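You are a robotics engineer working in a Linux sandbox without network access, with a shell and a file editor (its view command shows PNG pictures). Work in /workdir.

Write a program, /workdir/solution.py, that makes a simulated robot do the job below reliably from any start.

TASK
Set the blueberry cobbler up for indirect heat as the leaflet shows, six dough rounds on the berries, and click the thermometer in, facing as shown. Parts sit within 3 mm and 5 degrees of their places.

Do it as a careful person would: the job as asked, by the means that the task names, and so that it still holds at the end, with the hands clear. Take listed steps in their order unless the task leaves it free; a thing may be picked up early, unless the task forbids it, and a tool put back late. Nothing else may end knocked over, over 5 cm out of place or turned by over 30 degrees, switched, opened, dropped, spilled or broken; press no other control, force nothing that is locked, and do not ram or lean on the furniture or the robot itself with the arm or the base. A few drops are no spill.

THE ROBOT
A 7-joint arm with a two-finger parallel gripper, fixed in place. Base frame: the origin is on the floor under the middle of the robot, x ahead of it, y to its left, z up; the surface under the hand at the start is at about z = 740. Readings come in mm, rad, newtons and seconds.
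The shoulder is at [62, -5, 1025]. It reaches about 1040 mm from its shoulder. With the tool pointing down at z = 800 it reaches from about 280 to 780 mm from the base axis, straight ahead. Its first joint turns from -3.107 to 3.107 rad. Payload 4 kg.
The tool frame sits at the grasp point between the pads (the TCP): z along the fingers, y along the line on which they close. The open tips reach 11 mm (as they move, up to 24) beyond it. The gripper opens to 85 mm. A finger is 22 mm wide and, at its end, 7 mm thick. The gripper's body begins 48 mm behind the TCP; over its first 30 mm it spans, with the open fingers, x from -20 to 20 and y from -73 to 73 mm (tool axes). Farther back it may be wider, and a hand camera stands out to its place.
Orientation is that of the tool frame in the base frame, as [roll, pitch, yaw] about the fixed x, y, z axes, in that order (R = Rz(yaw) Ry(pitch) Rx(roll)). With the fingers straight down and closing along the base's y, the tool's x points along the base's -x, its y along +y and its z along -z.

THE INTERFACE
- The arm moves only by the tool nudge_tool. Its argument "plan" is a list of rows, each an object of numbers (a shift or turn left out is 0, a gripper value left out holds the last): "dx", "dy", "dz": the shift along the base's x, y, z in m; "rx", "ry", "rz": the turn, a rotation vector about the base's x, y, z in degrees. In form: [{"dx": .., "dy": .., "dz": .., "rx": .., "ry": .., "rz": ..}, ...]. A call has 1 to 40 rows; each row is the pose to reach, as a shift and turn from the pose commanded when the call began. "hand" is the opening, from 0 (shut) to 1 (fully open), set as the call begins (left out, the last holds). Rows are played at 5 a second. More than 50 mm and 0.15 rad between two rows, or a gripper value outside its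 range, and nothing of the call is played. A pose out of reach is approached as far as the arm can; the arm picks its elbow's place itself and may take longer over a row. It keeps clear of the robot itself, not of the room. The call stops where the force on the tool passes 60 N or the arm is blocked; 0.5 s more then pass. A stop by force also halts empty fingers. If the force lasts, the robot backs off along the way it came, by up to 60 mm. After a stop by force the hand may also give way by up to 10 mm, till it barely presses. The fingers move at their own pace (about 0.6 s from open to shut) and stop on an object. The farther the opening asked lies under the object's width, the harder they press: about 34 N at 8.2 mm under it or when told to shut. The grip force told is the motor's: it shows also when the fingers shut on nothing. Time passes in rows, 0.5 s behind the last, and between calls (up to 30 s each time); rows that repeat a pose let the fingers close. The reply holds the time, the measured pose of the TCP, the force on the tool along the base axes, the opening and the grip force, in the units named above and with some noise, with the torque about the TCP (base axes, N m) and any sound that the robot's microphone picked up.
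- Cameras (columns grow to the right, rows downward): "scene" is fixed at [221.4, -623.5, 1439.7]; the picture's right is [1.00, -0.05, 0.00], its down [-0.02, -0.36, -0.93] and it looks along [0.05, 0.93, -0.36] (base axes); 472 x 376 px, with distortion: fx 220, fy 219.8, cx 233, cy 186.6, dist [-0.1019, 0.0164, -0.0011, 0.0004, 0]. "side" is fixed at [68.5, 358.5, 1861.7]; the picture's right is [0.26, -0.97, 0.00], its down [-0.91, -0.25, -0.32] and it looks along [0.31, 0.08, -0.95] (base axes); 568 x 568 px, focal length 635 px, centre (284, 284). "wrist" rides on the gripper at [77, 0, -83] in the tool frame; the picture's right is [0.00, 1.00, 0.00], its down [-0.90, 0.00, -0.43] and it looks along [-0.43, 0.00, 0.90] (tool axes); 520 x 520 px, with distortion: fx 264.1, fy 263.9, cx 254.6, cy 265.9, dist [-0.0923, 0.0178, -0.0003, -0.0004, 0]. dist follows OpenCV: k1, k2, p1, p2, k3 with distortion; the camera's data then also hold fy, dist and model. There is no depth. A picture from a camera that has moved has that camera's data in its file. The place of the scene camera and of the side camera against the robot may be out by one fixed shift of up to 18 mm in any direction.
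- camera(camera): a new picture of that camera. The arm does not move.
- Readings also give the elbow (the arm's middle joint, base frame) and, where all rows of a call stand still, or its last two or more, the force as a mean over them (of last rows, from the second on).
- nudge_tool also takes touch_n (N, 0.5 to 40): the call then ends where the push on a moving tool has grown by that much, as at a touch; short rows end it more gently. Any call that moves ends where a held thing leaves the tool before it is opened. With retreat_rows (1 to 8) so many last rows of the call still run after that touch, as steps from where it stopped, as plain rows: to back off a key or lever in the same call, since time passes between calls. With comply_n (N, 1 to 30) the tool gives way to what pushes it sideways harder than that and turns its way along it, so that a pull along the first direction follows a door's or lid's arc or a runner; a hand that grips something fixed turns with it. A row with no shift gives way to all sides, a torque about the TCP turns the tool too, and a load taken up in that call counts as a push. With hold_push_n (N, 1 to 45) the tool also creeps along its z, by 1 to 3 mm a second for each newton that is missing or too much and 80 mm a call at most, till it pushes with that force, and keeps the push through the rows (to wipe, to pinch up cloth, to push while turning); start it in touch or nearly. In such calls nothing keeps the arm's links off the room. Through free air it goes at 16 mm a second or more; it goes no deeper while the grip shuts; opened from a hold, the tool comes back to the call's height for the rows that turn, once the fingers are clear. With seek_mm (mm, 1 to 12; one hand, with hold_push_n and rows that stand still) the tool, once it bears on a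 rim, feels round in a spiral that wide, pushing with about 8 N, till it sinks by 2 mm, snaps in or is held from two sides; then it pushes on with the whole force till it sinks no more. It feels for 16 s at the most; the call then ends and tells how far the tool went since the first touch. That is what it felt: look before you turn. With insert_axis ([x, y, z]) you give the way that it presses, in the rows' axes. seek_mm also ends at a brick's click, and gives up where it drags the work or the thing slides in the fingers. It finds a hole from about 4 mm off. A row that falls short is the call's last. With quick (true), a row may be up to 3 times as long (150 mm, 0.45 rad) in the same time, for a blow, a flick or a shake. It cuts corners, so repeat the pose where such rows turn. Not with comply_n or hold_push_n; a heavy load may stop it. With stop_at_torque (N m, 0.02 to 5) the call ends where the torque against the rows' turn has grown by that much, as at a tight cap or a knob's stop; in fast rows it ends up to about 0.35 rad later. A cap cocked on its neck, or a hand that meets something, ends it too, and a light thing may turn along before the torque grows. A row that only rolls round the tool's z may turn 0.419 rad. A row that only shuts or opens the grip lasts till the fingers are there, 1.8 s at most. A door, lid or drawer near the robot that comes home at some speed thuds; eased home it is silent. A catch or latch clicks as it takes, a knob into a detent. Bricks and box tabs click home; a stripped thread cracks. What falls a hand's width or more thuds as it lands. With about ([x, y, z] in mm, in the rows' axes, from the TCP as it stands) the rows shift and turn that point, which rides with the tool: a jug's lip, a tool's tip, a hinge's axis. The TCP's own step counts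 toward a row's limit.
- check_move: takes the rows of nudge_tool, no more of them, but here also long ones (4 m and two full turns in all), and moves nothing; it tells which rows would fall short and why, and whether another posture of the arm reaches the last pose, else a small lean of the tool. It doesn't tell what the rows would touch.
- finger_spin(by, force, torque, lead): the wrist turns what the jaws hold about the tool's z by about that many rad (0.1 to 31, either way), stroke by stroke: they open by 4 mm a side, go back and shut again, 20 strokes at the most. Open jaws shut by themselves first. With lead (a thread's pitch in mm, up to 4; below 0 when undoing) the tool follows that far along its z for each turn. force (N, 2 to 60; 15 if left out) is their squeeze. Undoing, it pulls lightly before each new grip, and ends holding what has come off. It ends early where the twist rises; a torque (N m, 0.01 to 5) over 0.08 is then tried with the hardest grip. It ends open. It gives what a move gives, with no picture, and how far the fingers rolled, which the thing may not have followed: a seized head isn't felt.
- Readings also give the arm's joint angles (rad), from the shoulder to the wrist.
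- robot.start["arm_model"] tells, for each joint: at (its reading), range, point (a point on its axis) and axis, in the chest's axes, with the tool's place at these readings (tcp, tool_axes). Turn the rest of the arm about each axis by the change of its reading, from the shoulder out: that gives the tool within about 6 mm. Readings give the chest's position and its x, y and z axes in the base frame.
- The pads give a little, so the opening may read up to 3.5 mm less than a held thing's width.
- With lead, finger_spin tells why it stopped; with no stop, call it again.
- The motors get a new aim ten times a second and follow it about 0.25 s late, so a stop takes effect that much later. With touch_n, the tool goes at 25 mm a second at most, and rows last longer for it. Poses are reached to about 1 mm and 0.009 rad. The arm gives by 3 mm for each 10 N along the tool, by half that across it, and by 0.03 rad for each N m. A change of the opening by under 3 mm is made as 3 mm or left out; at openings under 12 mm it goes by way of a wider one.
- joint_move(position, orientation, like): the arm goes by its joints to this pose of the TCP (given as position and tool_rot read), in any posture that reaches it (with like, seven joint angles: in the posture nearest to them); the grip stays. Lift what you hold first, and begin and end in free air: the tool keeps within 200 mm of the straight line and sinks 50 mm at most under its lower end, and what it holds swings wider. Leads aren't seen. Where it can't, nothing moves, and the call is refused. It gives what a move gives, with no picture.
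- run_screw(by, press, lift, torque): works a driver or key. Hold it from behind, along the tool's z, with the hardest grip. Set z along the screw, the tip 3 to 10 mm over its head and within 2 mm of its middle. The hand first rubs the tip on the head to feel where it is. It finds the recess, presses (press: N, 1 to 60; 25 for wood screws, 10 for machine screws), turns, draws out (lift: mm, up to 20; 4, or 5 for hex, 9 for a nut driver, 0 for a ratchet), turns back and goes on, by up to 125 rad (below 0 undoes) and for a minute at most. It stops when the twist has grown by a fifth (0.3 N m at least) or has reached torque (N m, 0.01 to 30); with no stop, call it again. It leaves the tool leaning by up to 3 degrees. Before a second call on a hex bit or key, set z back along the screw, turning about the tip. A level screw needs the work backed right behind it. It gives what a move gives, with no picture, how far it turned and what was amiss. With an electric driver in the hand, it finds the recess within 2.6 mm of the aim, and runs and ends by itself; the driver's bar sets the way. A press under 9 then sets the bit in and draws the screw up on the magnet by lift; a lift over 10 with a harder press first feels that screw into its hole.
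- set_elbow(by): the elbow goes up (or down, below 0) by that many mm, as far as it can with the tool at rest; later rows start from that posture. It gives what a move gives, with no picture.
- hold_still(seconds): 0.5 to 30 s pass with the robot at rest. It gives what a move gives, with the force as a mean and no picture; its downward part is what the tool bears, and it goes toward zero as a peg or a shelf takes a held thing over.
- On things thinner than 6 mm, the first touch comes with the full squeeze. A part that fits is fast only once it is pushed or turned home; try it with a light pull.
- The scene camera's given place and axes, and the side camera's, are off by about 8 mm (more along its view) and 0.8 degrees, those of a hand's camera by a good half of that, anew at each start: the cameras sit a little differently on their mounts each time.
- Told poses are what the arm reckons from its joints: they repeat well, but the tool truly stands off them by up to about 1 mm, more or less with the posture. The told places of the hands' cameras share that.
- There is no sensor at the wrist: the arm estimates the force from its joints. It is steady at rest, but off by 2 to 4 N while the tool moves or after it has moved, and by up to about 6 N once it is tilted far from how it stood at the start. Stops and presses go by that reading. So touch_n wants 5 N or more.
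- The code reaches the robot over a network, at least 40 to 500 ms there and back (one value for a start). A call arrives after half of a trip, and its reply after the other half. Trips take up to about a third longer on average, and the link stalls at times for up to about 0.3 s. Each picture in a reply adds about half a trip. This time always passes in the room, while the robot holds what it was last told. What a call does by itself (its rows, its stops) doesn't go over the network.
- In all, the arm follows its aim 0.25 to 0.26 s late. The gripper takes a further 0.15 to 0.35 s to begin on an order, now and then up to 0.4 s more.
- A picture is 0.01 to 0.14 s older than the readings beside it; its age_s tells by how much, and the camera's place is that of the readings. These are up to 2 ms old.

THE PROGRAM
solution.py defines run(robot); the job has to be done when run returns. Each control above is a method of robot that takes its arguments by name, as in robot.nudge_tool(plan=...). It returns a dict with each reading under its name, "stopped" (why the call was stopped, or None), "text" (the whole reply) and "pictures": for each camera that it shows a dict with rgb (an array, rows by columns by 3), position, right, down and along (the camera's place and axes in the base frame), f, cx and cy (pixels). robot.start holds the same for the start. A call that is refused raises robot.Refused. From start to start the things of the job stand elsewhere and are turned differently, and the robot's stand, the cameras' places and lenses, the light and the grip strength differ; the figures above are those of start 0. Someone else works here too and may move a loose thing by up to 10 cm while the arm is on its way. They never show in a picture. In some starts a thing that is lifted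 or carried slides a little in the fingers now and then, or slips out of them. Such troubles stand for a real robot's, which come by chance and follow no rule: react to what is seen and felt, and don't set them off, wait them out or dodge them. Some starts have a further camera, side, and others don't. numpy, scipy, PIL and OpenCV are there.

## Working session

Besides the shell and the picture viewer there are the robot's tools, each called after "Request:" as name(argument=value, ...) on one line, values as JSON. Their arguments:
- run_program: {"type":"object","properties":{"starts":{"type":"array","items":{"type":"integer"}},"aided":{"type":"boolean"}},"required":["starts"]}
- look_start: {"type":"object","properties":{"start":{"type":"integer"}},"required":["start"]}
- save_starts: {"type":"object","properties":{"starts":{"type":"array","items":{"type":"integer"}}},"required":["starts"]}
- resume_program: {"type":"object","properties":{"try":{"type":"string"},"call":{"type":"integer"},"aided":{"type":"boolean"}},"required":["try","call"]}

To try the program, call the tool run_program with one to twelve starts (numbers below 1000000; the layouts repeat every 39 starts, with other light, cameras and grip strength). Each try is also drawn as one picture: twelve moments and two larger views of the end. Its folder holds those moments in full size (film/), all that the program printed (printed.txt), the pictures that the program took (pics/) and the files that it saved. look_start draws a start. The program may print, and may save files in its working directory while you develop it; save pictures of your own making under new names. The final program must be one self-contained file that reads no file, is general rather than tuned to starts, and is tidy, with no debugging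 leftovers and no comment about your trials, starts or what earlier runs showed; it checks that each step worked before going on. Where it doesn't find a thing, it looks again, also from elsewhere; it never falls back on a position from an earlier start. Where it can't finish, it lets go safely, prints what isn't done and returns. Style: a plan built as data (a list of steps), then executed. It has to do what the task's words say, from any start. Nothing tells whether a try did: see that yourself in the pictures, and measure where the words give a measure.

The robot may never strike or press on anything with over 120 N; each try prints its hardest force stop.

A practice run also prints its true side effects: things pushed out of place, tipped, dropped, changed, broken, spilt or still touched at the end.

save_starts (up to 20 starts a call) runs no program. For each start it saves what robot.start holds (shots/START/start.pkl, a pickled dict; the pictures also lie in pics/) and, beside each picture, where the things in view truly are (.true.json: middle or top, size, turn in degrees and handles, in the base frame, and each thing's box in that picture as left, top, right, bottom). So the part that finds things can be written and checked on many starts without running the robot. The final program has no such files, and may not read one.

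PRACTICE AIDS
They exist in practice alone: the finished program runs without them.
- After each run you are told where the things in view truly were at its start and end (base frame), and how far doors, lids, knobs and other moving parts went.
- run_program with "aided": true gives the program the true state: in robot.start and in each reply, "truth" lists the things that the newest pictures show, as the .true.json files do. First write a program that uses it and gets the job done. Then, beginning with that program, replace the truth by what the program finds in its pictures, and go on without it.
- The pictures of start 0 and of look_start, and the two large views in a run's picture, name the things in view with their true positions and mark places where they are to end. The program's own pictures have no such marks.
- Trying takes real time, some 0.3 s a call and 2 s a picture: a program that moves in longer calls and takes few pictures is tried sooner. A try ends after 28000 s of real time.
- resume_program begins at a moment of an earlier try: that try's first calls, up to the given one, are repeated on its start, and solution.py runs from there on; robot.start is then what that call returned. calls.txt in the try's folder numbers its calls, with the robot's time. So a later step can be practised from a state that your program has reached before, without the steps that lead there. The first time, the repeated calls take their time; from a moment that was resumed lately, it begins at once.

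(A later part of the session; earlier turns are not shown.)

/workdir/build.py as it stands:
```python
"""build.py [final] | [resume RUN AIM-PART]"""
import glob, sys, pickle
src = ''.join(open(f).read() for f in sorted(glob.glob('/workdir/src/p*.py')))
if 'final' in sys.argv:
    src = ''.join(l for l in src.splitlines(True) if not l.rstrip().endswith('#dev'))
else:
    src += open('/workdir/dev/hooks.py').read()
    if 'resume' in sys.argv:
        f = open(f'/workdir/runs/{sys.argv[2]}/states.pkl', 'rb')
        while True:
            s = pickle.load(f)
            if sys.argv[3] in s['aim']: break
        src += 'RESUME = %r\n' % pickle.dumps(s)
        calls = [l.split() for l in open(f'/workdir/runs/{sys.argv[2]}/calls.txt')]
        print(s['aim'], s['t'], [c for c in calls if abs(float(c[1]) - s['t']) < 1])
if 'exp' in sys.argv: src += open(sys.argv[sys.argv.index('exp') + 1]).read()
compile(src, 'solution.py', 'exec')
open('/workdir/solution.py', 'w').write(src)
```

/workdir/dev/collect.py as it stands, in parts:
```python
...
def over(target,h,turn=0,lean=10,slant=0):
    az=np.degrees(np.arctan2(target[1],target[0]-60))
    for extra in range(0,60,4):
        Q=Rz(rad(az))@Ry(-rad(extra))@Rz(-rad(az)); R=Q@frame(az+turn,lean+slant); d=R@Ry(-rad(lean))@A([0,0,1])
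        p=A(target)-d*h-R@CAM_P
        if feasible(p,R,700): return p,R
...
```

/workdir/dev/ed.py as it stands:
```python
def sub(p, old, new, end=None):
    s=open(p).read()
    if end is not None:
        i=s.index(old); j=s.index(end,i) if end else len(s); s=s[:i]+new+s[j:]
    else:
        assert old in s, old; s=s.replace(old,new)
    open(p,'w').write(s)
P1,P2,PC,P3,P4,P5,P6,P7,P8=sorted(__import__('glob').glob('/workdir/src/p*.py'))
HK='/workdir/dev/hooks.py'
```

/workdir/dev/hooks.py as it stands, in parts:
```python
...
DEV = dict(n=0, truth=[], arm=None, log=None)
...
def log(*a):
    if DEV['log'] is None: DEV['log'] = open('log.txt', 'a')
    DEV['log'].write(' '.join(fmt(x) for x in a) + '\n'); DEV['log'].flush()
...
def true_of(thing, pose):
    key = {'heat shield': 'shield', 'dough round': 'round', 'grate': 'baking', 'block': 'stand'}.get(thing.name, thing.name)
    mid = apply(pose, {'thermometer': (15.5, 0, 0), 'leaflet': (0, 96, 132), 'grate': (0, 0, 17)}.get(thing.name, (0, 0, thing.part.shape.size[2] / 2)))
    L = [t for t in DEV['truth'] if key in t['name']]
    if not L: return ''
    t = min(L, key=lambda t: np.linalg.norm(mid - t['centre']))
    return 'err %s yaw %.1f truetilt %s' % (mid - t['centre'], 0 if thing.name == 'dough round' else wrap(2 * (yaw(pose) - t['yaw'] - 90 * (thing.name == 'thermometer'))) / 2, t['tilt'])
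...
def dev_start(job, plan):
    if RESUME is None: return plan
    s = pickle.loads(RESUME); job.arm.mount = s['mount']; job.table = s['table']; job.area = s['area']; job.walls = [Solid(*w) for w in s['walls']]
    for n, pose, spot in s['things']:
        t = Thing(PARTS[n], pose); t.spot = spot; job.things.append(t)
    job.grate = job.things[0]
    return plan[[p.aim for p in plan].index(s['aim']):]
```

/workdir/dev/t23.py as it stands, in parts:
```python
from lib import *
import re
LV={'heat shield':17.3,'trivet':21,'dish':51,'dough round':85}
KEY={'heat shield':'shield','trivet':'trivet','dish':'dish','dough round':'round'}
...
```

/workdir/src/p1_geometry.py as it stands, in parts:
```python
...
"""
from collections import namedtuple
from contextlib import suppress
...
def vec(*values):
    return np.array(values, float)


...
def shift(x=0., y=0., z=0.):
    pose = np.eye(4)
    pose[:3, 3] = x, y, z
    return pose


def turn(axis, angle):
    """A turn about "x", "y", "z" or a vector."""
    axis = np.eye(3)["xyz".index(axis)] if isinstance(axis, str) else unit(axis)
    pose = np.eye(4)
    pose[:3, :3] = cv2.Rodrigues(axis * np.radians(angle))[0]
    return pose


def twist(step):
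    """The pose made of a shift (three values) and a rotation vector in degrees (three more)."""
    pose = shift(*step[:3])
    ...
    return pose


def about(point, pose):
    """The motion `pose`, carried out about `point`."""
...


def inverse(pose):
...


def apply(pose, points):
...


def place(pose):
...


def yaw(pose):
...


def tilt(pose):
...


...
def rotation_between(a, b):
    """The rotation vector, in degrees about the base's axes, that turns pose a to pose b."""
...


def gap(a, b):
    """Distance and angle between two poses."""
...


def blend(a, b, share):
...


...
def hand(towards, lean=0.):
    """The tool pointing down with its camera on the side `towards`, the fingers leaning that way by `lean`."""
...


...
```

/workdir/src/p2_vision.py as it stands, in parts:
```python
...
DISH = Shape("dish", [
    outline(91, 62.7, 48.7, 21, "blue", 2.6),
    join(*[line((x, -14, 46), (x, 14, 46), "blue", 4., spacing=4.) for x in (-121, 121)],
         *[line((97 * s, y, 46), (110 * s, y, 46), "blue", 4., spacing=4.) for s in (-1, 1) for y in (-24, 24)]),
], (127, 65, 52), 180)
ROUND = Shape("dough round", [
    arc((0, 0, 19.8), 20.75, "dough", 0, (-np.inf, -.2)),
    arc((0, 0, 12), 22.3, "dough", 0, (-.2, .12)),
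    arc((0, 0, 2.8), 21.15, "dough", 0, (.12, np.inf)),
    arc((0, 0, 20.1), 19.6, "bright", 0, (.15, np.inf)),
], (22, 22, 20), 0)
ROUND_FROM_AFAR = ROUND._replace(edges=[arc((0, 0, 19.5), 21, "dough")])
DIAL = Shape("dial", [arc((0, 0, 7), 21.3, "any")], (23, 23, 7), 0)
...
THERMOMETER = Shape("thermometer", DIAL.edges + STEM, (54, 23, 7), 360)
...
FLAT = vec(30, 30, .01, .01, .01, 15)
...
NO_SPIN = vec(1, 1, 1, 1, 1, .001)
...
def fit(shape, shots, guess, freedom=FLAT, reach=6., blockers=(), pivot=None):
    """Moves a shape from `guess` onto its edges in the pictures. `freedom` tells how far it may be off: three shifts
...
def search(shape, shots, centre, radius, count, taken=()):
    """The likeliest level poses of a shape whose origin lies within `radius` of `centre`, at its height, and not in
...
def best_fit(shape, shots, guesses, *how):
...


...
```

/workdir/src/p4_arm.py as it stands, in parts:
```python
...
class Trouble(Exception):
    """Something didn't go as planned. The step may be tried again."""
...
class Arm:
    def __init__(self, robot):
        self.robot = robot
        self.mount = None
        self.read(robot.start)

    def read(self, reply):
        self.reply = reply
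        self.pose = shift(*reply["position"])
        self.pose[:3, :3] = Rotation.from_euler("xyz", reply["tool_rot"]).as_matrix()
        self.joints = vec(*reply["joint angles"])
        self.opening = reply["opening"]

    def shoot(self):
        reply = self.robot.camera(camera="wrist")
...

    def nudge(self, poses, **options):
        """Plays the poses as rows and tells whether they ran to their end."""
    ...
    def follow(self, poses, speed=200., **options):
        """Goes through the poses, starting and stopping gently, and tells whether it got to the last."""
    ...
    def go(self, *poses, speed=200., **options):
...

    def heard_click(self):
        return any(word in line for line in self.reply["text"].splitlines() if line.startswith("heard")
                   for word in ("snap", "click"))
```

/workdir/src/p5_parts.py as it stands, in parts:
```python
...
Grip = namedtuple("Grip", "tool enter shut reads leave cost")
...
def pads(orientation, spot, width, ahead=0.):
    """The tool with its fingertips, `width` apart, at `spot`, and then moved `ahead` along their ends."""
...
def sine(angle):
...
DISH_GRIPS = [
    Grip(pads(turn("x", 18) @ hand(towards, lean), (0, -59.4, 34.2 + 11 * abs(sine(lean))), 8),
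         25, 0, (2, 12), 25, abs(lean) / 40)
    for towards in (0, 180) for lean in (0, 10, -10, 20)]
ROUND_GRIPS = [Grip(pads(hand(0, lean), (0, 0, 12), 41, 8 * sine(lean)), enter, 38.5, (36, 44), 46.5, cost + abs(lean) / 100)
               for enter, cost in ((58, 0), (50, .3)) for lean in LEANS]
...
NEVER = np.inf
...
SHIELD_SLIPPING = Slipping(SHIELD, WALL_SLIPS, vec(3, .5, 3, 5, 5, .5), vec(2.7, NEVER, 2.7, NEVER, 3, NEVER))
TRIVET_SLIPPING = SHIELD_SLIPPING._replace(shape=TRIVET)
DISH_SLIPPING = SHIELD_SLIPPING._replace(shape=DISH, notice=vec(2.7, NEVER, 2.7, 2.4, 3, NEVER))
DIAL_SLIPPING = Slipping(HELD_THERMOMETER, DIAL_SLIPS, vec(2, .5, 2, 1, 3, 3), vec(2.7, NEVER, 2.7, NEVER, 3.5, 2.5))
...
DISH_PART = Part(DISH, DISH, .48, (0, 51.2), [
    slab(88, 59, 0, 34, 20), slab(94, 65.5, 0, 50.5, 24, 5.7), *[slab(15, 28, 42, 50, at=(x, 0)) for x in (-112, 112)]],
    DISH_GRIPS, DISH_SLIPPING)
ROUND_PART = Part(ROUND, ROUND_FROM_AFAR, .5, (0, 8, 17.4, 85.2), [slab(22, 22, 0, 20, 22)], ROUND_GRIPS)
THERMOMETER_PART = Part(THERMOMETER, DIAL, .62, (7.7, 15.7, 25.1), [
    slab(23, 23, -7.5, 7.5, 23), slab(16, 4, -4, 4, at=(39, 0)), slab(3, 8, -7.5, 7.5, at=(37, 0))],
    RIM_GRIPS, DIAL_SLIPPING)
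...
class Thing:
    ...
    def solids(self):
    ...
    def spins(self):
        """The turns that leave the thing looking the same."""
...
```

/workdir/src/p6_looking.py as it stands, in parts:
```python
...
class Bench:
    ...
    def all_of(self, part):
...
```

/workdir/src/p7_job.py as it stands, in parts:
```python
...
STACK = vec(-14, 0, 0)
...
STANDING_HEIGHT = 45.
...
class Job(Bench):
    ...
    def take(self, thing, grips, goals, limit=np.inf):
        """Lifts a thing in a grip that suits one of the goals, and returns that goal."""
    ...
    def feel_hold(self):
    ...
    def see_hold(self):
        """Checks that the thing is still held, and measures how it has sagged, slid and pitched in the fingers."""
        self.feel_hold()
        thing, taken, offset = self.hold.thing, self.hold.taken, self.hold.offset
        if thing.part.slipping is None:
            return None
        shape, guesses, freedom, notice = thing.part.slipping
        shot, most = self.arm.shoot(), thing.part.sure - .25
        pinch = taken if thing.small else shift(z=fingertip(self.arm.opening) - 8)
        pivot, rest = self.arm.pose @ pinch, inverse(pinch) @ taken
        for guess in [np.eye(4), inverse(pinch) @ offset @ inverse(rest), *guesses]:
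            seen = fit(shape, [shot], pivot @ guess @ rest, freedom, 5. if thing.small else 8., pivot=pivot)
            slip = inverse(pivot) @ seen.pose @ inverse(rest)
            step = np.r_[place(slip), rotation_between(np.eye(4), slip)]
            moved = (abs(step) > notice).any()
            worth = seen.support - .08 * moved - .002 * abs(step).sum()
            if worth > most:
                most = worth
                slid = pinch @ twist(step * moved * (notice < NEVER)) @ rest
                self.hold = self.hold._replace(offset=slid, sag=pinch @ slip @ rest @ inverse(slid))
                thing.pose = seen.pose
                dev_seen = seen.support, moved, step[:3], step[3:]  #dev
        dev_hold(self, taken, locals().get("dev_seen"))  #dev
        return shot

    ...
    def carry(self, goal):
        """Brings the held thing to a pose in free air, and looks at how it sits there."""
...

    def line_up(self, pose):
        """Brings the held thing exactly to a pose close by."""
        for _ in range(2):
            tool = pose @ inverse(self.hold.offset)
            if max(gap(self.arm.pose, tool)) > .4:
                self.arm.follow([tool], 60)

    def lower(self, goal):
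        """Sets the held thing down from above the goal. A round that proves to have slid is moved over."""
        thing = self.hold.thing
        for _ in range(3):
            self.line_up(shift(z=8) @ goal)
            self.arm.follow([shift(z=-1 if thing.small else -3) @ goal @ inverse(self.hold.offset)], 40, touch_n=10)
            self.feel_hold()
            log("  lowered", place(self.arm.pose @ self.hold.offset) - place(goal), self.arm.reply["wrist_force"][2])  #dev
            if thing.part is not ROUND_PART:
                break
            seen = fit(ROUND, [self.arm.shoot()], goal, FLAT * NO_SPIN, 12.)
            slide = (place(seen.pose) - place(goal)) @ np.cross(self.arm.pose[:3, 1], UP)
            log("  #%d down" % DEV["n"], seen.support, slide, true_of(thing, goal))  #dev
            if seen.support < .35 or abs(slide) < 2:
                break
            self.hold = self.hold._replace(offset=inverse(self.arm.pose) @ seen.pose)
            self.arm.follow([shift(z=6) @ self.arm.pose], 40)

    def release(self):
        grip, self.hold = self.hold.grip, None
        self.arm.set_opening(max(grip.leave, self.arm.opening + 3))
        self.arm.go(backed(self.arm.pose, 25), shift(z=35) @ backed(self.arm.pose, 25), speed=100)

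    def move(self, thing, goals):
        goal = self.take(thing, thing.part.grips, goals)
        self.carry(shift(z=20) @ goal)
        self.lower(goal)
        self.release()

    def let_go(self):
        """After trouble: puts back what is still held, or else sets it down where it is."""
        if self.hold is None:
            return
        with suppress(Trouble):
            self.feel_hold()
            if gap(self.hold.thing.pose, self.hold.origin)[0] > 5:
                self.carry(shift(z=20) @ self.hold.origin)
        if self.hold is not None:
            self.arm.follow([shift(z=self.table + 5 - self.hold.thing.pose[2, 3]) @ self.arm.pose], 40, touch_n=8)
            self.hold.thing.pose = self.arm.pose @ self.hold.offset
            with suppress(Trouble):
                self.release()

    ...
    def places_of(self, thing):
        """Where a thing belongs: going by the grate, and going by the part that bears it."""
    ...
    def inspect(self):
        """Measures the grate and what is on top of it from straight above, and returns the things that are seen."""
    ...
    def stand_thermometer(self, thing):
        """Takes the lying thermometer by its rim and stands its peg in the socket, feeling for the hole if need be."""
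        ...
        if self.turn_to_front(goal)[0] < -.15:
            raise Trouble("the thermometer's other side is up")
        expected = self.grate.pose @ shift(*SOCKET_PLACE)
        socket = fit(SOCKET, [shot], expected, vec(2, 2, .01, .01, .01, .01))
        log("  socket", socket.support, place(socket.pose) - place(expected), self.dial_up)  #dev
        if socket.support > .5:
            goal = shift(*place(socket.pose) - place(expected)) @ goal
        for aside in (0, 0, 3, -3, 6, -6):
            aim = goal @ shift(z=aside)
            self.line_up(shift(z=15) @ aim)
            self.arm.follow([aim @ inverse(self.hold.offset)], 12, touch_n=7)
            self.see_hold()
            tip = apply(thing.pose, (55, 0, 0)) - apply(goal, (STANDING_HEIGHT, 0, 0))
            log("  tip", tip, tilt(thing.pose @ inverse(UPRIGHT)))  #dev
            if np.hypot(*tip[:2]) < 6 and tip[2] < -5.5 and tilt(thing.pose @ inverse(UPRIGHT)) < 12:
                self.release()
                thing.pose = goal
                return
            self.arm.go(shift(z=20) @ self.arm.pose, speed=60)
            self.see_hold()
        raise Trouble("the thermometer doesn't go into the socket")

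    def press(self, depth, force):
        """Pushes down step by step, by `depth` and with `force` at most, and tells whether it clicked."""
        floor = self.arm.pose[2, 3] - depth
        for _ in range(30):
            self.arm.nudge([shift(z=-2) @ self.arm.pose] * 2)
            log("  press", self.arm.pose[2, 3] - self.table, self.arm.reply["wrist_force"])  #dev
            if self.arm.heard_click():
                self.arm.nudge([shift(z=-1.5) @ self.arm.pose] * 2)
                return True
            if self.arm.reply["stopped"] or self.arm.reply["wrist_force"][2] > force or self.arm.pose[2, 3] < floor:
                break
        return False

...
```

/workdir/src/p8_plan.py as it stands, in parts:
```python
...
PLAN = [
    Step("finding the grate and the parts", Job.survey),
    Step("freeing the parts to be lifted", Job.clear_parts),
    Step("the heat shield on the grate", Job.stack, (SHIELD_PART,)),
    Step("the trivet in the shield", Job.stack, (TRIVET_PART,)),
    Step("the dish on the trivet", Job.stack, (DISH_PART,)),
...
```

```bash
cd /workdir && python3 - <<'E'
exec(open('dev/ed.py').read())
sub(P5,'''turn("x", 18) @ hand(towards, lean), (0, -59.4, 34.2 + 11 * abs(sine(lean))), 8),''','''turn("x", 13) @ hand(towards, lean), (0, -59.2, 33.6 + 11 * abs(sine(lean))), 4),''')
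sub(P5,'''(0, 0, 12), 41, 8 * sine(lean)), enter, 38.5, (36, 44), 46.5, cost + abs(lean) / 100)''','''(0, 0, 12), 38, 8 * sine(lean)), enter, 34.5, (33, 41), 46.5, cost + abs(lean) / 100)''')
sub(P5,'''DISH_SLIPPING = SHIELD_SLIPPING._replace(shape=DISH, notice=vec(2.7, NEVER, 2.7, 2.4, 3, NEVER))''','''DISH_SLIPPING = SHIELD_SLIPPING._replace(shape=DISH)''')
sub(P2,'''ROUND_FROM_AFAR =''','''HELD_ROUND = ROUND._replace(edges=[edges._replace(points=edges.points * (1, .84, 1)) for edges in ROUND.edges])
ROUND_FROM_AFAR =''')
sub(P7,'seen.support - .08 * moved','seen.support - .12 * moved')
sub(P7,'    def lower(self, goal):','''    def first_touch(self, goal):
        """The tool's pose at which the lowest edge of the held thing, as it hangs, is at its place in the goal."""
        thing, _, _, offset, sag, _ = self.hold
        tool = goal @ inverse(offset)
        hanging = tool @ sag @ offset
        lowest = -np.sign(hanging[2, :3]) * (abs(hanging[2, :3]) > .02) * (*thing.part.solids[0].half[:2], 0)
        return shift(*apply(goal, lowest) - apply(hanging, lowest)) @ tool

    def lower(self, goal):
        """Sets the held thing down on its lowest edge and lets it settle about that. A round that proves to have slid
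        is moved over."""
        thing = self.hold.thing
        for _ in range(3):
            touch, rest = self.first_touch(goal), goal @ inverse(self.hold.offset)
            self.line_up(shift(z=8) @ touch)
            self.arm.follow([touch, rest, shift(z=-1 if thing.small else -2) @ rest], 40, touch_n=6 if thing.small else 12)
            self.feel_hold()
            log("  lowered", place(touch) - place(rest), place(self.arm.pose) - place(rest), self.arm.reply["wrist_force"][2], self.arm.opening, self.arm.reply["gripper_force"])  #dev
            if thing.part is not ROUND_PART:
                break
            seen = fit(HELD_ROUND, [self.arm.shoot()], goal, FLAT * NO_SPIN, 12.)
''',end='            slide =')
sub(P7,'    def line_up(self, pose):','''    def line_up(self, tool):
        """Brings the tool exactly to a pose close by."""
        for _ in range(2):
            if max(gap(self.arm.pose, tool)) > .4:
                self.arm.follow([tool], 60)

''',end='    def first_touch')
sub(P7,'''            aim = goal @ shift(z=aside)
            self.line_up(shift(z=15) @ aim)
            self.arm.follow([aim @ inverse(self.hold.offset)], 12, touch_n=7)''','''            aim = goal @ shift(z=aside) @ inverse(self.hold.offset)
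            self.line_up(shift(z=15) @ aim)
            self.arm.follow([aim], 12, touch_n=7)''')
sub(P7,'tip[2] < -5.5','tip[2] < -5.2')
sub(P7,'touch_n=6 if thing.small else 12','touch_n=10')
sub(P7,'self.carry(shift(z=20) @ goal)\n        self.lower','self.carry(shift(z=20 - min(0, self.lowest())) @ goal)\n        self.lower') if 0 else None
E
cat > dev/e2.py <<'E'


def run(robot):
    job = Job(robot); dev_start(job, PLAN); arm = job.arm
    thing, = job.all_of(DISH_PART); thing.spot = (0, 0)
    def tr(name):
        L = [t for t in DEV['truth'] if name in t['name']]
        return L and (vec(*L[0]['centre']) - apply(job.grate.pose, STACK)) @ job.grate.pose[:3, :3], L and L[0]['yaw']
    for dz in (0, -1.5, 1.5, -3, 0, -1.5):
        grips = [Grip(pads(turn("x", 13) @ hand(t), (0, -59.2 - .23 * dz, 33.6 + dz), 4), 25, 0, (2, 12), 25, 0) for t in (0, 180)]
        goal = blend(*job.places_of(thing), .6)
        try:
            goal = job.take(thing, grips, [goal @ s for s in thing.spins()])
            job.carry(shift(z=20) @ goal); job.lower(goal); job.release()
        except Trouble as e:
            log('EXP trouble', e); job.let_go(); continue
        job.inspect()
        log('EXP', dz, (place(goal) - apply(job.grate.pose, STACK)) @ job.grate.pose[:3, :3], tr('dish'), tr('trivet'), tr('shield'), tr('baking'))
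E
grep -n "def carry" -A16 src/p7_job.py | head -5; python3 build.py resume 022_start2 "the dish" exp dev/e2.py
```

```text
176:    def carry(self, goal):
177-        """Brings the held thing to a pose in free air, and looks at how it sits there."""
178-        for _ in range(3):
179-            way = self.way_to(goal, self.hold, self.arm.pose)
180-            if way is None:
the dish on the trivet 147.9 [['59', '147.9', 's', 'nudge_tool'], ['60', '148.4', 's', 'camera']]
```

```bash
cd /workdir && python3 - <<'E'
exec(open('dev/ed.py').read())
sub(P7,'    def move(self, thing, goals):','''    def put(self, goal):
        self.carry(shift(z=20) @ self.first_touch(goal) @ self.hold.offset)
        self.lower(goal)
        self.release()

    def move(self, thing, goals):
        self.put(self.take(thing, thing.part.grips, goals))

    def let_go(self):
        """After trouble: puts back what is still held, or else sets it down where it is."""
        with suppress(Trouble):
            if self.hold is not None:
                self.feel_hold()
                self.put(self.hold.origin)
''',end='        if self.hold is not None:\n            self.arm.follow([shift(z=self.table')
sub('dev/e2.py','job.carry(shift(z=20) @ goal); job.lower(goal); job.release()','job.put(goal)')
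E
python3 build.py resume 022_start2 "the dish" exp dev/e2.py
```

```text
the dish on the trivet 147.9 [['59', '147.9', 's', 'nudge_tool'], ['60', '148.4', 's', 'camera']]
```

Request:
resume_program(try="022_start2", call=60, aided=true)

```text
start 2: the program ran to its end; ended at 389 s after 116 calls; force stops 0; side effects: none; picture: runs/027_start2/film.png
truly, at the start (base frame, mm): iron baking grate middle [497.0, 439.0, 757.0], turned -92.0 degrees; heat shield middle [477.0, 698.0, 750.0], turned 0.0 degrees; wire trivet middle [508.0, 102.0, 755.0], turned -86.0 degrees; blueberry dish middle [315.0, 121.0, 766.0], turned -76.0 degrees; dough round middle [245.0, 613.0, 750.0], turned 101.0 degrees; dough round middle [228.0, 446.0, 758.0], turned 12.0 degrees; dough round middle [250.0, 365.0, 758.0], turned -44.0 degrees; dough round middle [321.0, 509.0, 758.0], turned 98.0 degrees; dough round middle [324.0, 441.0, 758.0], turned 2.0 degrees; dough round middle [327.0, 318.0, 756.0], turned 55.0 degrees; grate thermometer middle [288.0, 808.0, 748.0], turned 145.0 degrees; floured board middle [287.0, 441.0, 744.0], turned -90.0 degrees
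truly, at the end (base frame, mm): iron baking grate middle [497.0, 439.0, 757.0], turned -92.0 degrees; heat shield middle [497.0, 454.0, 767.0], turned 88.0 degrees; wire trivet middle [499.0, 453.0, 776.0], turned -92.0 degrees; blueberry dish middle [496.0, 453.0, 817.0], turned 88.0 degrees; dough round middle [245.0, 613.0, 750.0], turned 101.0 degrees; dough round middle [228.0, 446.0, 758.0], turned 12.0 degrees; dough round middle [250.0, 365.0, 758.0], turned -44.0 degrees; dough round middle [321.0, 509.0, 758.0], turned 98.0 degrees; dough round middle [324.0, 441.0, 758.0], turned 2.0 degrees; dough round middle [327.0, 318.0, 756.0], turned 55.0 degrees; grate thermometer middle [288.0, 808.0, 748.0], turned 145.0 degrees; floured board middle [287.0, 441.0, 744.0], turned -90.0 degrees; leaflet middle [747.0, 448.0, 873.0], turned -80.0 degrees; wooden block middle [275.0, 685.0, 751.0], turned -90.0 degrees
```

```bash
cd /workdir && grep -v "seek\|way \|elbow\|near\|grate\|grip " runs/027_start2/log.txt | cut -c1-200
```

```text
  #1 top dish [314.9 121.  739.5] tilt 0.0 err [-0.1  0.  -0.5] yaw 0.3 truetilt 0
  shut 4.00 25.30 (-0.50 2.80 -0.60) [ 0.4  0.2 -0.2]
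  #3 hold (0.60 False [0.6 0.2 0.1] [ 4.7  0.2 -0. ]) 4.80 26.80 err [ 0.8 -0.2 -0.8] yaw -0.4 truetilt 5
  #4 hold (0.70 False [ 1.2  0.1 -0.2] [ 7.3  0.2 -0.2]) 5.20 27.40 err [-1.   2.  -0.2] yaw 0.4 truetilt 7
  lowered [ 6.2 -2.  14.8] [-0.1 -0.2  0.3] -1.50 4.00 26.10
  #5 sits dish (0 0) 0.84 miss 1.70 [-0.1 -1.6] err [-0.5 -0.9 -0.3] yaw 0.2 truetilt 0
EXP 0 [ 0.6 -0.  51.2] ([ 0.7  0.4 77.5] 88.00) ([ 0.7  0.4 36.5] -92.00) ([-0.3  0.4 27.5] 88.00) ([14.7  0.9 17.5] -92.00)
  #6 top dish [496.7 453.1 790.7] tilt 0.0 err [-0.3  0.1 -0.3] yaw 0.1 truetilt 0
  shut 3.60 25.90 (0.50 0.10 1.70) [ 0.2 -0.1  1.2]
  #8 hold (0.63 False [-0.4 -0.3  1.2] [ 4.1  0.3 -0.3]) 4.80 26.70 err [-1.4  0.6 -0.8] yaw 0.5 truetilt 4
  #9 hold (0.72 False [ 0.3  0.  -0.5] [ 5.8  0.2 -0.2]) 4.80 27.30 err [-1.1  1.6 -0.2] yaw 0.3 truetilt 5
  lowered [ 4.8 -1.1 11.4] [-0.7  0.9  0.3] -1.90 4.00 26.10
EXP -1.50 [ 0.6 -0.2 51.2] ([ 0.7 -0.7 77.5] 88.00) ([ 0.7  1.3 36.5] -92.00) ([-0.3  0.3 27.5] 88.00) ([14.7  0.8 17.5] -92.00)
  #11 top dish [496.3 453.3 790.7] tilt 0.0 err [ 0.3  0.3 -0.3] yaw 0.1 truetilt 0
  shut 3.60 25.20 (0.60 0.50 0.00) [-0.1  1.1  0.1]
  #13 hold (0.65 False [ 0.8  0.2 -0.3] [13.9  0.3 -0.1]) 6.40 28.50 err [-1.6  1.1  0.2] yaw 0.1 truetilt 13
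  #14 hold (0.63 False [ 1.1  0.  -0.4] [14.2  0.1 -0.1]) 6.40 28.80 err [-0.7  1.8 -0.4] yaw 0.2 truetilt 14
  lowered [14.3 -2.1 27.9] [0.9 0.4 0.9] 2.90 4.00 26.00
  #15 sits dish (0 0) 0.34 miss inf [-11.9   1.4] err [-13.2   0.   -0.3] yaw 0.1 truetilt 0
EXP 1.50 [ 0.6 -0.4 51.2] ([ 0.7  1.  77.5] 88.00) ([ 0.7  1.  36.5] -92.00) ([-0.3  0.  27.5] 88.00) ([14.7  0.5 17.5] -92.00)
  #16 top dish [497.9 452.7 790.7] tilt 0.0 err [-0.1 -0.3 -0.3] yaw 0.2 truetilt 0
  shut 3.60 26.00 (-1.40 0.00 5.30) [-0.6  0.8  2.7]
  #18 hold (0.62 False [ 0.8 -0.2  0.2] [ 5.3  0.3 -0.3]) 4.80 26.60 err [-1.2  0.8 -1.1] yaw 0.4 truetilt 5
  #19 hold (0.66 False [ 2.  -0.3  0.1] [ 5.1  0.1 -0.2]) 4.80 27.10 err [-0.7  1.4 -0.4] yaw 0.3 truetilt 5
  lowered [ 4.3 -2.7 10.6] [0.1 0.4 0.4] 0.80 4.00 25.90
  #20 sits dish (0 0) 0.84 miss 1.67 [-0.   0.3] err [-0.   0.8  1.1] yaw -0.2 truetilt 0
EXP -3 [ 0.9 -0.2 51.2] ([ 0.   0.1 77.5] 88.00) ([ 1.   2.2 36.5] -92.00) ([ 0.   0.1 27.5] 88.00) ([15.   0.6 17.5] -92.00)
  #21 top dish [497.1 454.6 790.7] tilt 0.0 err [ 0.1  0.6 -0.3] yaw 0.1 truetilt 0
  shut 4.00 25.70 (1.30 1.50 -0.40) [ 0.7 -0.6  0.7]
  #23 hold (0.62 False [-0.8 -0.2  0.4] [ 9.6  0.3 -0.3]) 5.60 28.20 err [-1.6  0.4 -0.7] yaw 0.7 truetilt 9
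  #24 hold (0.69 False [ 1.  -0.1 -0.3] [ 9.8  0.2 -0.2]) 5.60 28.30 err [-1.7  1.7  0.1] yaw 0.1 truetilt 9
  lowered [ 9.  -2.  19.6] [-0.   0.6  0.8] 1.20 4.00 26.30
EXP 0 [ 0.4 -0.1 51.2] ([ 0.7  0.3 77.5] 88.00) ([ 0.6  2.3 36.5] -92.00) ([-0.3  0.3 27.5] 88.00) ([14.7  0.8 17.5] -92.00)
  #26 top dish [496.9 453.  790.7] tilt 0.0 err [-0.1 -0.  -0.3] yaw -0.2 truetilt 0
  shut 4.00 25.60 (0.40 2.10 0.70) [0.1 0.6 1.2]
  #28 hold (0.64 False [ 0.5 -0.  -0. ] [ 4.9  0.5 -0.4]) 4.80 26.70 err [-0.9  1.1 -1. ] yaw 0.2 truetilt 5
  #29 hold (0.61 False [ 0.9 -0.1  1.4] [ 4.6  0.6 -0.5]) 4.80 27.10 err [-0.3  1.7 -1.6] yaw 0.9 truetilt 4
  lowered [ 3.4 -2.7 10.9] [-0.5 -0.2  0.5] 1.60 4.00 25.80
EXP -1.50 [ 0.6 -0.3 51.2] ([ 0.8 -0.9 77.5] 88.00) ([ 0.6  2.1 36.5] -92.00) ([-0.3  0.1 27.5] 88.00) ([14.7  0.6 17.5] -92.00)
```

```bash
cd /workdir && python3 - <<'E'
exec(open('dev/ed.py').read())
sub(P5,'(0, -59.2, 33.6 + 11','(0, -59, 32.6 + 11')
sub(P7,'''        grip, self.hold = self.hold.grip, None
''','''        (thing, grip, _, offset, *_), self.hold = self.hold, None
        thing.pose = self.arm.pose @ offset
''')
sub(P7,'''            self.hold.thing.pose = self.arm.pose @ self.hold.offset
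''','')
E
for r in 018_start0 020_start1 022_start3 022_start2 022_start20 022_start34 022_start35 022_start36; do echo $r; awk '/== the thermometer/,/== the last/' runs/$r/log.txt | grep "  tip\|press\|poke\|snap\|shut 1[0-9]\|!!" | sed 's/  press //; s/  */ /g' | cut -c1-90 | tr '\n' ';' | sed 's/0 / /g; s/0)/)/g'; echo; done
```

```text
018_start0
 tip [ 2.4 -8.2 -6.5] 8.51; tip [ 1.5 10.6 1. ] 10.94; tip [ 3.1 0.6 -8.4] 7.18; shut 14.0 33.2 (-1.7 0.0 -0.3) [-0.2 -0.3 -1.1];109.51 (-1.8 -2.0 2.7);108.61 (-1.4 -2.7 5.0);108.11 (-2.2 -2.9 7.3);107.51 (-2.4 -4.2 9.7);106.91 (-2.3 -4.7 11.8); nudge 635.7 None (heard: snap) (2.2 0.0) (-1.9 -2.6 10.7) 14.0 33.60;102.71 (-1.9 -2.6 10.7);
020_start1
 tip [ 0.8 -0.1 -6. ] 0.76; shut 14.0 42.6 (-0.1 -0.8 1.7) [ 0.3 0.8 -0.3];110.56 (-1.1 -0.8 4.0);109.56 (-1.3 -0.9 6.4);106.96 (-1.1 -1.3 5.7);106.26 (-1.3 -2.3 7.7);106.26 (-1.6 -2.5 11.7);106.26 (-2.1 -2.9 15.1);106.26 (-2.8 -3.5 18.4);106.16 (-3.0 -5.0 21.8);106.16 (-4.2 -4.9 25.5);106.16 (-4.5 -6.2 29.0);106.06 (-5.3 -6.6 32.4);105.86 (-5.6 -5.9 35.6);105.36 (-6.0 -6.2 37.5);104.56 (-5.8 -5.7 39.8);103.36 (-6.1 -4.7 40.4);101.26 (-5.9 -4.3 41.2);99.26 (-5.7 -3.2 40.9);96.96 (-6.8 -3.8 41.4);95.16 (-6.7 -4.1 41.2);93.56 (-6.6 -1.9 41.7); poke True 0.11;126.16 (-0.6 -2.3 3.4);126.06 (-0.8 -2.9 6.7);126.06 (-1.0 -3.1 10.1);125.36 (-1.5 -2.4 12.0);125.26 (-1.7 -2.8 14.9);124.96 (-2.2 -3.3 17.5);124.66 (-2.4 -3.4 21.0);124.56 (-2.6 -3.3 22.7);124.36 (-2.5 -3.1 25.6);123.86 (-3.3 -2.4 28.1);123.76 (-3.2 -2.8 30.6); nudge 659.7 None (heard: snap) (2.27 0.21) (-4.1 -1.5 29.7) 0.0 32.90;120.36 (-4.1 -1.5 29.7);
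022_start3
 tip [ 0.4 -0.9 -5.9] 0.88; shut 13.9 41.8 (0.3 -0.2 0.2) [0.2 0.2 0.5];110.79 (-0.7 -0.8 7.6);110.09 (-0.9 -0.3 10.3);106.59 (-0.6 -1.3 7.0);106.29 (-1.1 -0.5 11.2);105.99 (-1.1 0.4 14.7);105.59 (-1.5 0.6 16.8);105.09 (-1.7 1.2 20.6);104.69 (-1.8 0.9 22.6);103.99 (-1.7 1.3 26.0); poke True 3.48;122.79 (-0.1 0.9 5.3);123.19 (-0.5 0.4 9.5);122.89 (-0.3 1.0 12.7);122.79 (-0.7 1.5 16.2);122.79 (-0.1 0.4 19.7);122.69 (-0.1 1.5 23.5);122.59 (-0.9 1.7 27.2);122.39 (-0.8 1.7 30.7);122.29 (-1.0 1.9 32.6);122.29 (-1.2 2.8 36.3);122.39 (-0.6 3.9 40.5);121.99 (-0.6 4.4 43.0);121.99 (-0.1 4.1 46.7);121.89 (-1.0 5.1 50.5);121.79 (-0.8 5.2 53.9);!! Trouble with the thermometer clicked in, facing the front: the thermometer doesn't clic; shut 13.9 41.2 (1.2 -1.5 1.9) [-0.4 -0.1 -0.1];110.19 (0.5 -0.7 6.1);110.19 (-0.1 -0.2 9.3);110.19 (-0.9 0.3 13.4);110.09 (-1.3 1.0 17.3);109.99 (-1.5 1.2 18.9); nudge 774.9 None (heard: snap) (0.22 0.21) (-1.2 1.1 18.7) 13.9 41.40;107.99 (-1.2 1.1 18.7);
022_start2
 tip [ 1.3 0.3 -5.5] 1.22; shut 14.0 29.0 (2.0 1.0 0.4) [-0.2 0.4 0.5];110.43 (-2.9 -1.0 5.5);107.23 (-3.0 -0.9 3.7);106.63 (-3.0 -2.2 6.6);105.83 (-2.7 -2.0 11.0);105.43 (-2.2 -2.5 13.5);105.03 (-2.5 -2.9 15.5); nudge 620.7 None (heard: snap) (2.41 0.28) (-1.8 -1.7 10.6) 14.0 28.90;100.63 (-1.8 -1.7 10.6);
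022_start20
 tip [ 0.4 -0.2 -9.5] 2.90; shut 14.1 41.0 (-2.0 2.0 -0.8) [ 0.1 -0.1 -0.2];110.23 (-0.1 -1.0 3.4);109.73 (-1.2 -1.2 7.7);109.33 (-0.9 -1.4 8.9);108.33 (-2.9 -1.7 9.1);107.53 (-3.6 -2.0 12.0); nudge 500.3 None (heard: snap) (0.66 0.17) (-2.1 -2.7 11.7) 14.1 41.40;104.93 (-2.1 -2.7 11.7);
022_start34
!! Trouble with the thermometer clicked in, facing the front: the arm stopped short (out o; tip [ 1.1 0.2 -7.9] 1.48; shut 13.9 32.2 (0.2 -2.8 0.1) [-0.2 -1.1 0.3];110.33 (-0.3 -4.2 5.1);108.73 (-0.6 -5.3 6.3);108.33 (-1.7 -5.5 9.9);107.93 (-2.1 -5.6 11.8);107.23 (-3.0 -5.1 14.3);106.93 (-1.4 -5.8 17.1);106.13 (-1.7 -5.5 19.6);105.83 (-2.1 -5.9 20.3); nudge 510.2 None (heard: snap) (1.7 0.0) (-1.5 -6.6 16.7) 13.9 31.80;102.13 (-1.5 -6.6 16.7);
022_start35
!! Trouble with the thermometer clicked in, facing the front: the thermometer isn't in the; tip [ 1. 0.1 -5.9] 0.38; shut 14.1 37.8 (1.7 -0.2 -0.1) [-0.2 0.3 -0.2];107.96 (0.0 0.1 1.7);107.86 (0.1 -0.3 3.8);107.56 (-0.4 -0.7 5.6);103.86 (-0.3 -0.1 4.4);103.86 (-0.9 -0.7 6.3);103.66 (-1.5 -1.4 8.3);103.36 (-2.1 -2.0 10.2);102.86 (-2.7 -2.8 12.3);102.36 (-3.0 -3.2 13.8);101.96 (-3.6 -3.8 15.9);101.56 (-4.1 -4.5 17.2); nudge 758.5 None (heard: snap) (1.9 0.11) (-4.2 -4.7 15.5) 14.1 37.90;97.66 (-4.2 -4.7 15.5);
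022_start36
 tip [ 0.2 1.2 -6.5] 1.79; shut 14.0 31.7 (1.4 0.0 2.3) [0.1 0.5 0.3];109.62 (-4.5 3.2 4.3);108.02 (-4.2 2.7 5.9);107.12 (-4.6 3.1 9.3);106.72 (-4.9 3.4 11.3);106.32 (-4.7 3.6 14.3);105.82 (-4.0 5.3 16.4); nudge 653.2 None (heard: snap) (2.31 0.21) (-4.5 4.0 19.4) 14.0 31.60;101.52 (-4.5 4.0 19.4);
```

```bash
cd /workdir && tail -48 runs/020_start1/calls.txt | tr '\n' ';' | sed 's/ s nudge_tool//g'; echo; tail -62 runs/022_start3/calls.txt | tr '\n' ';' | sed 's/ s nudge_tool//g'; echo; awk '/== the thermometer/,/== the last/' runs/020_start1/log.txt | grep -v "seek\|press" | cut -c1-170
```

```text
347 599.2;348 603.9 s joint_move;349 605.4;350 606.5;351 608.9;352 610.8;353 615.3;354 616.3;355 617.4;356 618.5;357 619.5;358 620.6;359 621.7;360 622.8;361 623.9;362 624.9;363 626.0;364 627.1;365 628.2;366 629.2;367 630.3;368 631.4;369 632.5;370 633.5;371 634.6;372 635.6;373 636.7;374 639.2;375 641.1;376 642.8;377 643.8;378 646.9;379 648.0;380 649.0;381 650.1;382 651.1;383 652.2;384 653.3;385 654.3;386 655.4;387 656.5;388 657.5;389 658.6;390 659.7;391 660.8;392 662.2;393 667.8 s joint_move;394 667.9 s camera;
401 697.4 s camera;402 699.8;403 700.8;404 703.4;405 703.5 s camera;406 706.2;407 708.0;408 709.6;409 711.1;410 715.4 s joint_move;411 716.8;412 717.8;413 720.2;414 721.9;415 725.9;416 726.9;417 727.9;418 728.9;419 729.9;420 730.9;421 731.9;422 732.9;423 733.8;424 734.8;425 736.9;426 738.6;427 740.2;428 741.3;429 744.3;430 745.3;431 746.3;432 747.3;433 748.3;434 749.3;435 750.2;436 751.2;437 752.2;438 753.2;439 754.2;440 755.2;441 756.2;442 757.2;443 758.2;444 759.1;445 760.5;446 762.1;447 763.1;448 764.1;449 766.4;450 768.0;451 769.0;452 770.0;453 770.9;454 772.0;455 772.9;456 773.9;457 774.9;458 775.9;459 778.4;460 780.1;461 785.7 s joint_move;462 785.8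 s camera;
== the thermometer clicked in, facing the front t 547.00
  #87 top thermometer [395.4 554.  754. ] tilt 10.4 err [ 0.6 -0.9 -0.8] yaw 0.7 truetilt 80
  grip thermometer lean 42 (0.20 0.52 0.02)
  near 0.91 (0.65 1.55)
  #88 near thermometer [395.5 554.  754. ] tilt 10.9 err [ 0.6 -0.9 -0.9] yaw 0.9 truetilt 80
  shut 46.00 42.70 (0.80 -0.10 1.80) [-0.3  0.4  0.1]
  #89 hold (0.86 False [-0.  -0.2  1.3] [ 0.1  0.1 -0.2]) 46.00 43.20 err [ 0.6 -0.3  0.4] yaw 0.7 truetilt 80
  way (0 60 -185 0 1) 13.96
  #90 hold (0.84 False [ 0.4 -0.5  0.6] [ 0.1 -2.2 -0.6]) 46.00 42.60 err [-0.1  0.1 -0.1] yaw -6.8 truetilt 1
  socket 0.57 [-0.6  0.7  0. ] False
    nudge 591.20 stopped in row 11: the force on the tool changed b ()  (4.21 0.77) (1.90 -1.30 1.90) 46.00 42.60
  #91 hold (0.66 False [ 0.4 -0.5  0.3] [ 0.1 -0.5  0.6]) 46.00 42.60 err [-0.4  0.7  0.3] yaw -82.4 truetilt 0
  tip [ 0.8 -0.1 -6. ] 0.76
  grip thermometer lean 90 (0.00 0.08 0.03)
  shut 14.00 42.60 (-0.10 -0.80 1.70) [ 0.3  0.8 -0.3]
    nudge 646.90 stopped in row 12: the force on the tool changed b ()  (13.90 0.51) (-0.70 -2.10 0.70) 0.00 33.10
  poke True 0.11
    nudge 659.70 None (heard: snap)  (2.27 0.21) (-4.10 -1.50 29.70) 0.00 32.90
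== the last look over the cobbler t 662.20
```

```bash
cd /workdir && cat > dev/e5.py <<'E'


def run(robot):
    job = Job(robot); arm = job.arm
    def state(tag):
        r = robot.camera(camera='wrist'); t = [t for t in r.get('truth', []) if 'thermo' in t['name']]
        log('EXP', tag, place(arm.pose), tilt(arm.pose), arm.reply['wrist_force'], arm.reply['ft_torque'] * vec(1000) , arm.heard_click(), [(u['centre'], u['tilt'], u['yaw']) for u in t])
    state('start')
    for k in range(3):
        if arm.reply['wrist_force'][2] < 30: arm.nudge([shift(z=-2) @ arm.pose] * 2)
    state('pressed')
    peg = vec(*place(arm.pose)[:2], 740 + 25)
    for angle in (1.5, 3):
        for a in (0, 90, 180, 270):
            p = arm.pose; t = about(peg, turn(turn('z', a)[:3, 0], angle))
            arm.nudge([t @ p] * 2); state((angle, a)); c = arm.heard_click()
            arm.nudge([inverse(t) @ arm.pose] * 2)
            if c or arm.heard_click(): state('click'); return
E
python3 build.py exp dev/e5.py
```

```text
(no output)
```

Request:
resume_program(try="020_start1", call=362, aided=true)

```text
start 1: the program ran to its end; ended at 647 s after 28 calls; force stops 0; side effects: cb gauge is still touched; picture: runs/028_start1/film.png
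truly, at the start (base frame, mm): iron baking grate middle [547.0, 419.0, 757.0], turned -88.0 degrees; heat shield middle [535.0, 743.0, 750.0], turned 102.0 degrees; wire trivet middle [596.0, 60.0, 755.0], turned 16.0 degrees; blueberry dish middle [358.0, 108.0, 766.0], turned -84.0 degrees; dough round middle [302.0, 572.0, 754.0], turned 134.0 degrees; dough round middle [489.0, 207.0, 750.0], turned -22.0 degrees; dough round middle [323.0, 341.0, 758.0], turned 121.0 degrees; dough round middle [342.0, 778.0, 750.0], turned 153.0 degrees; dough round middle [388.0, 507.0, 758.0], turned -54.0 degrees; dough round middle [586.0, 215.0, 750.0], turned -46.0 degrees; grate thermometer middle [393.0, 570.0, 752.0], turned 6.0 degrees; floured board middle [341.0, 439.0, 744.0], turned -92.0 degrees; wooden block middle [325.0, 685.0, 751.0], turned -90.0 degrees
truly, at the end (base frame, mm): iron baking grate middle [547.0, 420.0, 757.0], turned -88.0 degrees; heat shield middle [547.0, 435.0, 767.0], turned 92.0 degrees; wire trivet middle [547.0, 432.0, 776.0], turned 93.0 degrees; blueberry dish middle [547.0, 433.0, 817.0], turned 92.0 degrees; dough round middle [518.0, 488.0, 835.0], turned 104.0 degrees; dough round middle [521.0, 375.0, 835.0], turned -88.0 degrees; dough round middle [519.0, 432.0, 835.0], turned 72.0 degrees; dough round middle [575.0, 433.0, 835.0], turned 87.0 degrees; dough round middle [578.0, 378.0, 835.0], turned -53.0 degrees; dough round middle [574.0, 491.0, 835.0], turned -21.0 degrees; grate thermometer middle [473.0, 290.0, 802.0], turned -88.0 degrees; floured board middle [341.0, 439.0, 744.0], turned -92.0 degrees; leaflet middle [797.0, 416.0, 873.0], turned -97.0 degrees; wooden block middle [325.0, 685.0, 751.0],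 turned -90.0 degrees; gas valve middle [465.0, -150.0, 764.0], turned -73.0 degrees; gas valve middle [535.0, -150.0, 764.0], turned -56.0 degrees
```

```bash
cd /workdir && cat runs/028_start1/log.txt | cut -c1-200
```

```text
EXP start [473.  285.8 846. ] 179.61 (-4.20 -4.90 25.50) [-120.  120.   90.] False (((473.00 291.00 804.00) 8 -88.00))
EXP pressed [473.3 286.3 845.8] 179.49 (-5.20 -6.70 32.40) [-220.  160.   80.] False (((473.00 291.00 804.00) 8 -88.00))
EXP (1.50 0) [473.6 284.4 844.6] 178.08 (-4.40 -4.60 30.80) [-250.  350.  -60.] False (((473.00 290.00 803.00) 7 -87.00))
EXP (1.50 90) [475.9 286.3 844.3] 178.79 (-6.00 -4.70 29.60) [-220.   60.  -10.] False (((474.00 291.00 803.00) 9 -87.00))
EXP (1.50 180) [473.7 287.9 844.3] 178.85 (-3.50 -5.40 29.20) [-200.  140.  -80.] False (((473.00 292.00 802.00) 10 -88.00))
EXP (1.50 270) [472.3 286.3 844.2] 178.16 (-2.50 -4.80 29.10) [-30. 300.  30.] False (((473.00 291.00 802.00) 9 -88.00))
EXP (3 0) [473.9 282.6 843.2] 176.57 (-5.20 -4.30 28.30) [-90. 270. -30.] False (((474.00 289.00 802.00) 6 -87.00))
EXP (3 90) [477.1 286.4 843. ] 177.34 (-4.80 -4.80 28.50) [-190.  100.  -50.] False (((475.00 291.00 802.00) 9 -87.00))
EXP (3 180) [473.6 288.7 842.9] 177.46 (-5.60 -8.30 28.60) [460.  20.  60.] False (((473.00 292.00 802.00) 10 -88.00))
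EXP (3 270) [470.5 285.7 842.5] 176.58 (-2.00 -6.20 27.20) [150. 160.  80.] False (((472.00 290.00 802.00) 8 -88.00))
```

```bash
cd /workdir && python3 - <<'E'
exec(open('dev/ed.py').read())
sub(P4,'''        self.mount = None
        self.read''','''        self.mount = None
        self.clicks = 0
        self.read''')
sub(P4,'''        self.opening = reply["opening"]
''','''        self.opening = reply["opening"]
        self.clicks += bool(re.search(r"^heard.*(snap|click)", reply["text"], re.MULTILINE))
''')
sub(P4,'''
    def heard_click(self):''','',end='')
s=open(P4).read().rstrip('\n')+'\n'; open(P4,'w').write(s)
sub(P1,'from collections','import re\nfrom collections')
sub(P7,'''            self.arm.follow([aim], 12, touch_n=7)
''','''            if not self.arm.follow([aim], 12, touch_n=7):
                log("  touch", place(self.arm.pose) - place(aim))  #dev
                self.arm.nudge([self.arm.pose] * 2, hold_push_n=9, seek_mm=2, insert_axis=[0, 0, -1])
                log("  seek", place(self.arm.pose) - place(aim), self.arm.reply["time_s"], self.arm.reply["text"].splitlines()[-1], self.arm.reply["stopped"], self.arm.reply["wrist_force"])  #dev
''')
sub(P7,'''                thing.pose = goal
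                return
''','''                thing.pose = goal
                return
''')
sub(P7,'    def press(self, depth, force):','''    def leaning(self, thing):
        """How the thermometer, which should stand in the socket, leans and has sunk in the plane of its dial."""
        shot = self.arm.shoot()
        peg = thing.pose @ shift(x=STANDING_HEIGHT + 4)
        guesses = [peg @ twist(vec(-4 * up, 0, 0, 0, pitch, spin)) @ inverse(peg) @ thing.pose
                   for up, pitch, spin in product((0, 1), (-8, 0, 8), range(-12, 13, 4))]
        seen = best_fit(THERMOMETER, [shot], guesses, vec(3, .5, .5, 3, 3, 5), 5., (), peg)
        slip = inverse(peg) @ seen.pose @ inverse(thing.pose) @ peg
        log("  #%d leaning" % DEV["n"], seen.support, place(slip), rotation_between(np.eye(4), slip), true_of(thing, seen.pose))  #dev
        if seen.support < .5:
            raise Trouble("the thermometer doesn't stay standing")
        return peg @ shift(slip[0, 3]) @ turn("z", yaw(slip)) @ inverse(peg) @ thing.pose

    def press(self, depth, force):
        """Pushes down step by step, by `depth` and with `force` at most, and tells whether it clicked."""
        floor, clicks = self.arm.pose[2, 3] - depth, self.arm.clicks
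        for _ in range(30):
            self.arm.nudge([shift(z=-2) @ self.arm.pose] * 2)
            log("  press", self.arm.pose[2, 3] - self.table, self.arm.reply["wrist_force"])  #dev
            if self.arm.clicks > clicks:
                self.arm.nudge([shift(z=-1.5) @ self.arm.pose] * 2)
                return True
''',end='            if self.arm.reply["stopped"] or self.arm.reply["wrist_force"][2] > force')
E
cat > dev/e5.py <<'E'


def run(robot):
    job = Job(robot); dev_start(job, PLAN); arm = job.arm
    thing, = job.all_of(THERMOMETER_PART)
    job.stand_thermometer(thing)
    job.leaning(thing)
    arm.go(shift(z=25) @ arm.pose); job.leaning(thing)
E
python3 build.py resume 020_start1 "the thermometer" exp dev/e5.py; tail -5 src/p4_arm.py
```

```text
the thermometer clicked in, facing the front 547.0 [['320', '547.0', 's', 'joint_move'], ['321', '547.1', 's', 'camera']]

    def set_opening(self, opening):
        for _ in range(3):
            if self.nudge([self.pose] * 3, hand=opening / FULL_OPENING):
                break
```

Request:
resume_program(try="020_start1", call=321, aided=true)

```text
start 1: the program ran to its end; ended at 620 s after 29 calls; force stops 0; side effects: none; picture: runs/029_start1/film.png
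truly, at the start (base frame, mm): iron baking grate middle [547.0, 419.0, 757.0], turned -88.0 degrees; heat shield middle [535.0, 743.0, 750.0], turned 102.0 degrees; wire trivet middle [596.0, 60.0, 755.0], turned 16.0 degrees; blueberry dish middle [358.0, 108.0, 766.0], turned -84.0 degrees; dough round middle [302.0, 572.0, 754.0], turned 134.0 degrees; dough round middle [489.0, 207.0, 750.0], turned -22.0 degrees; dough round middle [323.0, 341.0, 758.0], turned 121.0 degrees; dough round middle [342.0, 778.0, 750.0], turned 153.0 degrees; dough round middle [388.0, 507.0, 758.0], turned -54.0 degrees; dough round middle [586.0, 215.0, 750.0], turned -46.0 degrees; grate thermometer middle [393.0, 570.0, 752.0], turned 6.0 degrees; floured board middle [341.0, 439.0, 744.0], turned -92.0 degrees; wooden block middle [325.0, 685.0, 751.0], turned -90.0 degrees
truly, at the end (base frame, mm): iron baking grate middle [547.0, 419.0, 757.0], turned -88.0 degrees; heat shield middle [547.0, 435.0, 767.0], turned 92.0 degrees; wire trivet middle [547.0, 432.0, 776.0], turned 93.0 degrees; blueberry dish middle [547.0, 433.0, 817.0], turned 92.0 degrees; dough round middle [518.0, 488.0, 835.0], turned 104.0 degrees; dough round middle [521.0, 375.0, 835.0], turned -88.0 degrees; dough round middle [519.0, 432.0, 835.0], turned 72.0 degrees; dough round middle [575.0, 433.0, 835.0], turned 87.0 degrees; dough round middle [578.0, 378.0, 835.0], turned -53.0 degrees; dough round middle [574.0, 491.0, 835.0], turned -21.0 degrees; grate thermometer middle [474.0, 287.0, 802.0], turned 180.0 degrees; floured board middle [341.0, 439.0, 744.0], turned -92.0 degrees; leaflet middle [797.0, 416.0, 873.0], turned -97.0 degrees; gas valve middle [465.0, -150.0, 764.0], turned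 -73.0 degrees
```

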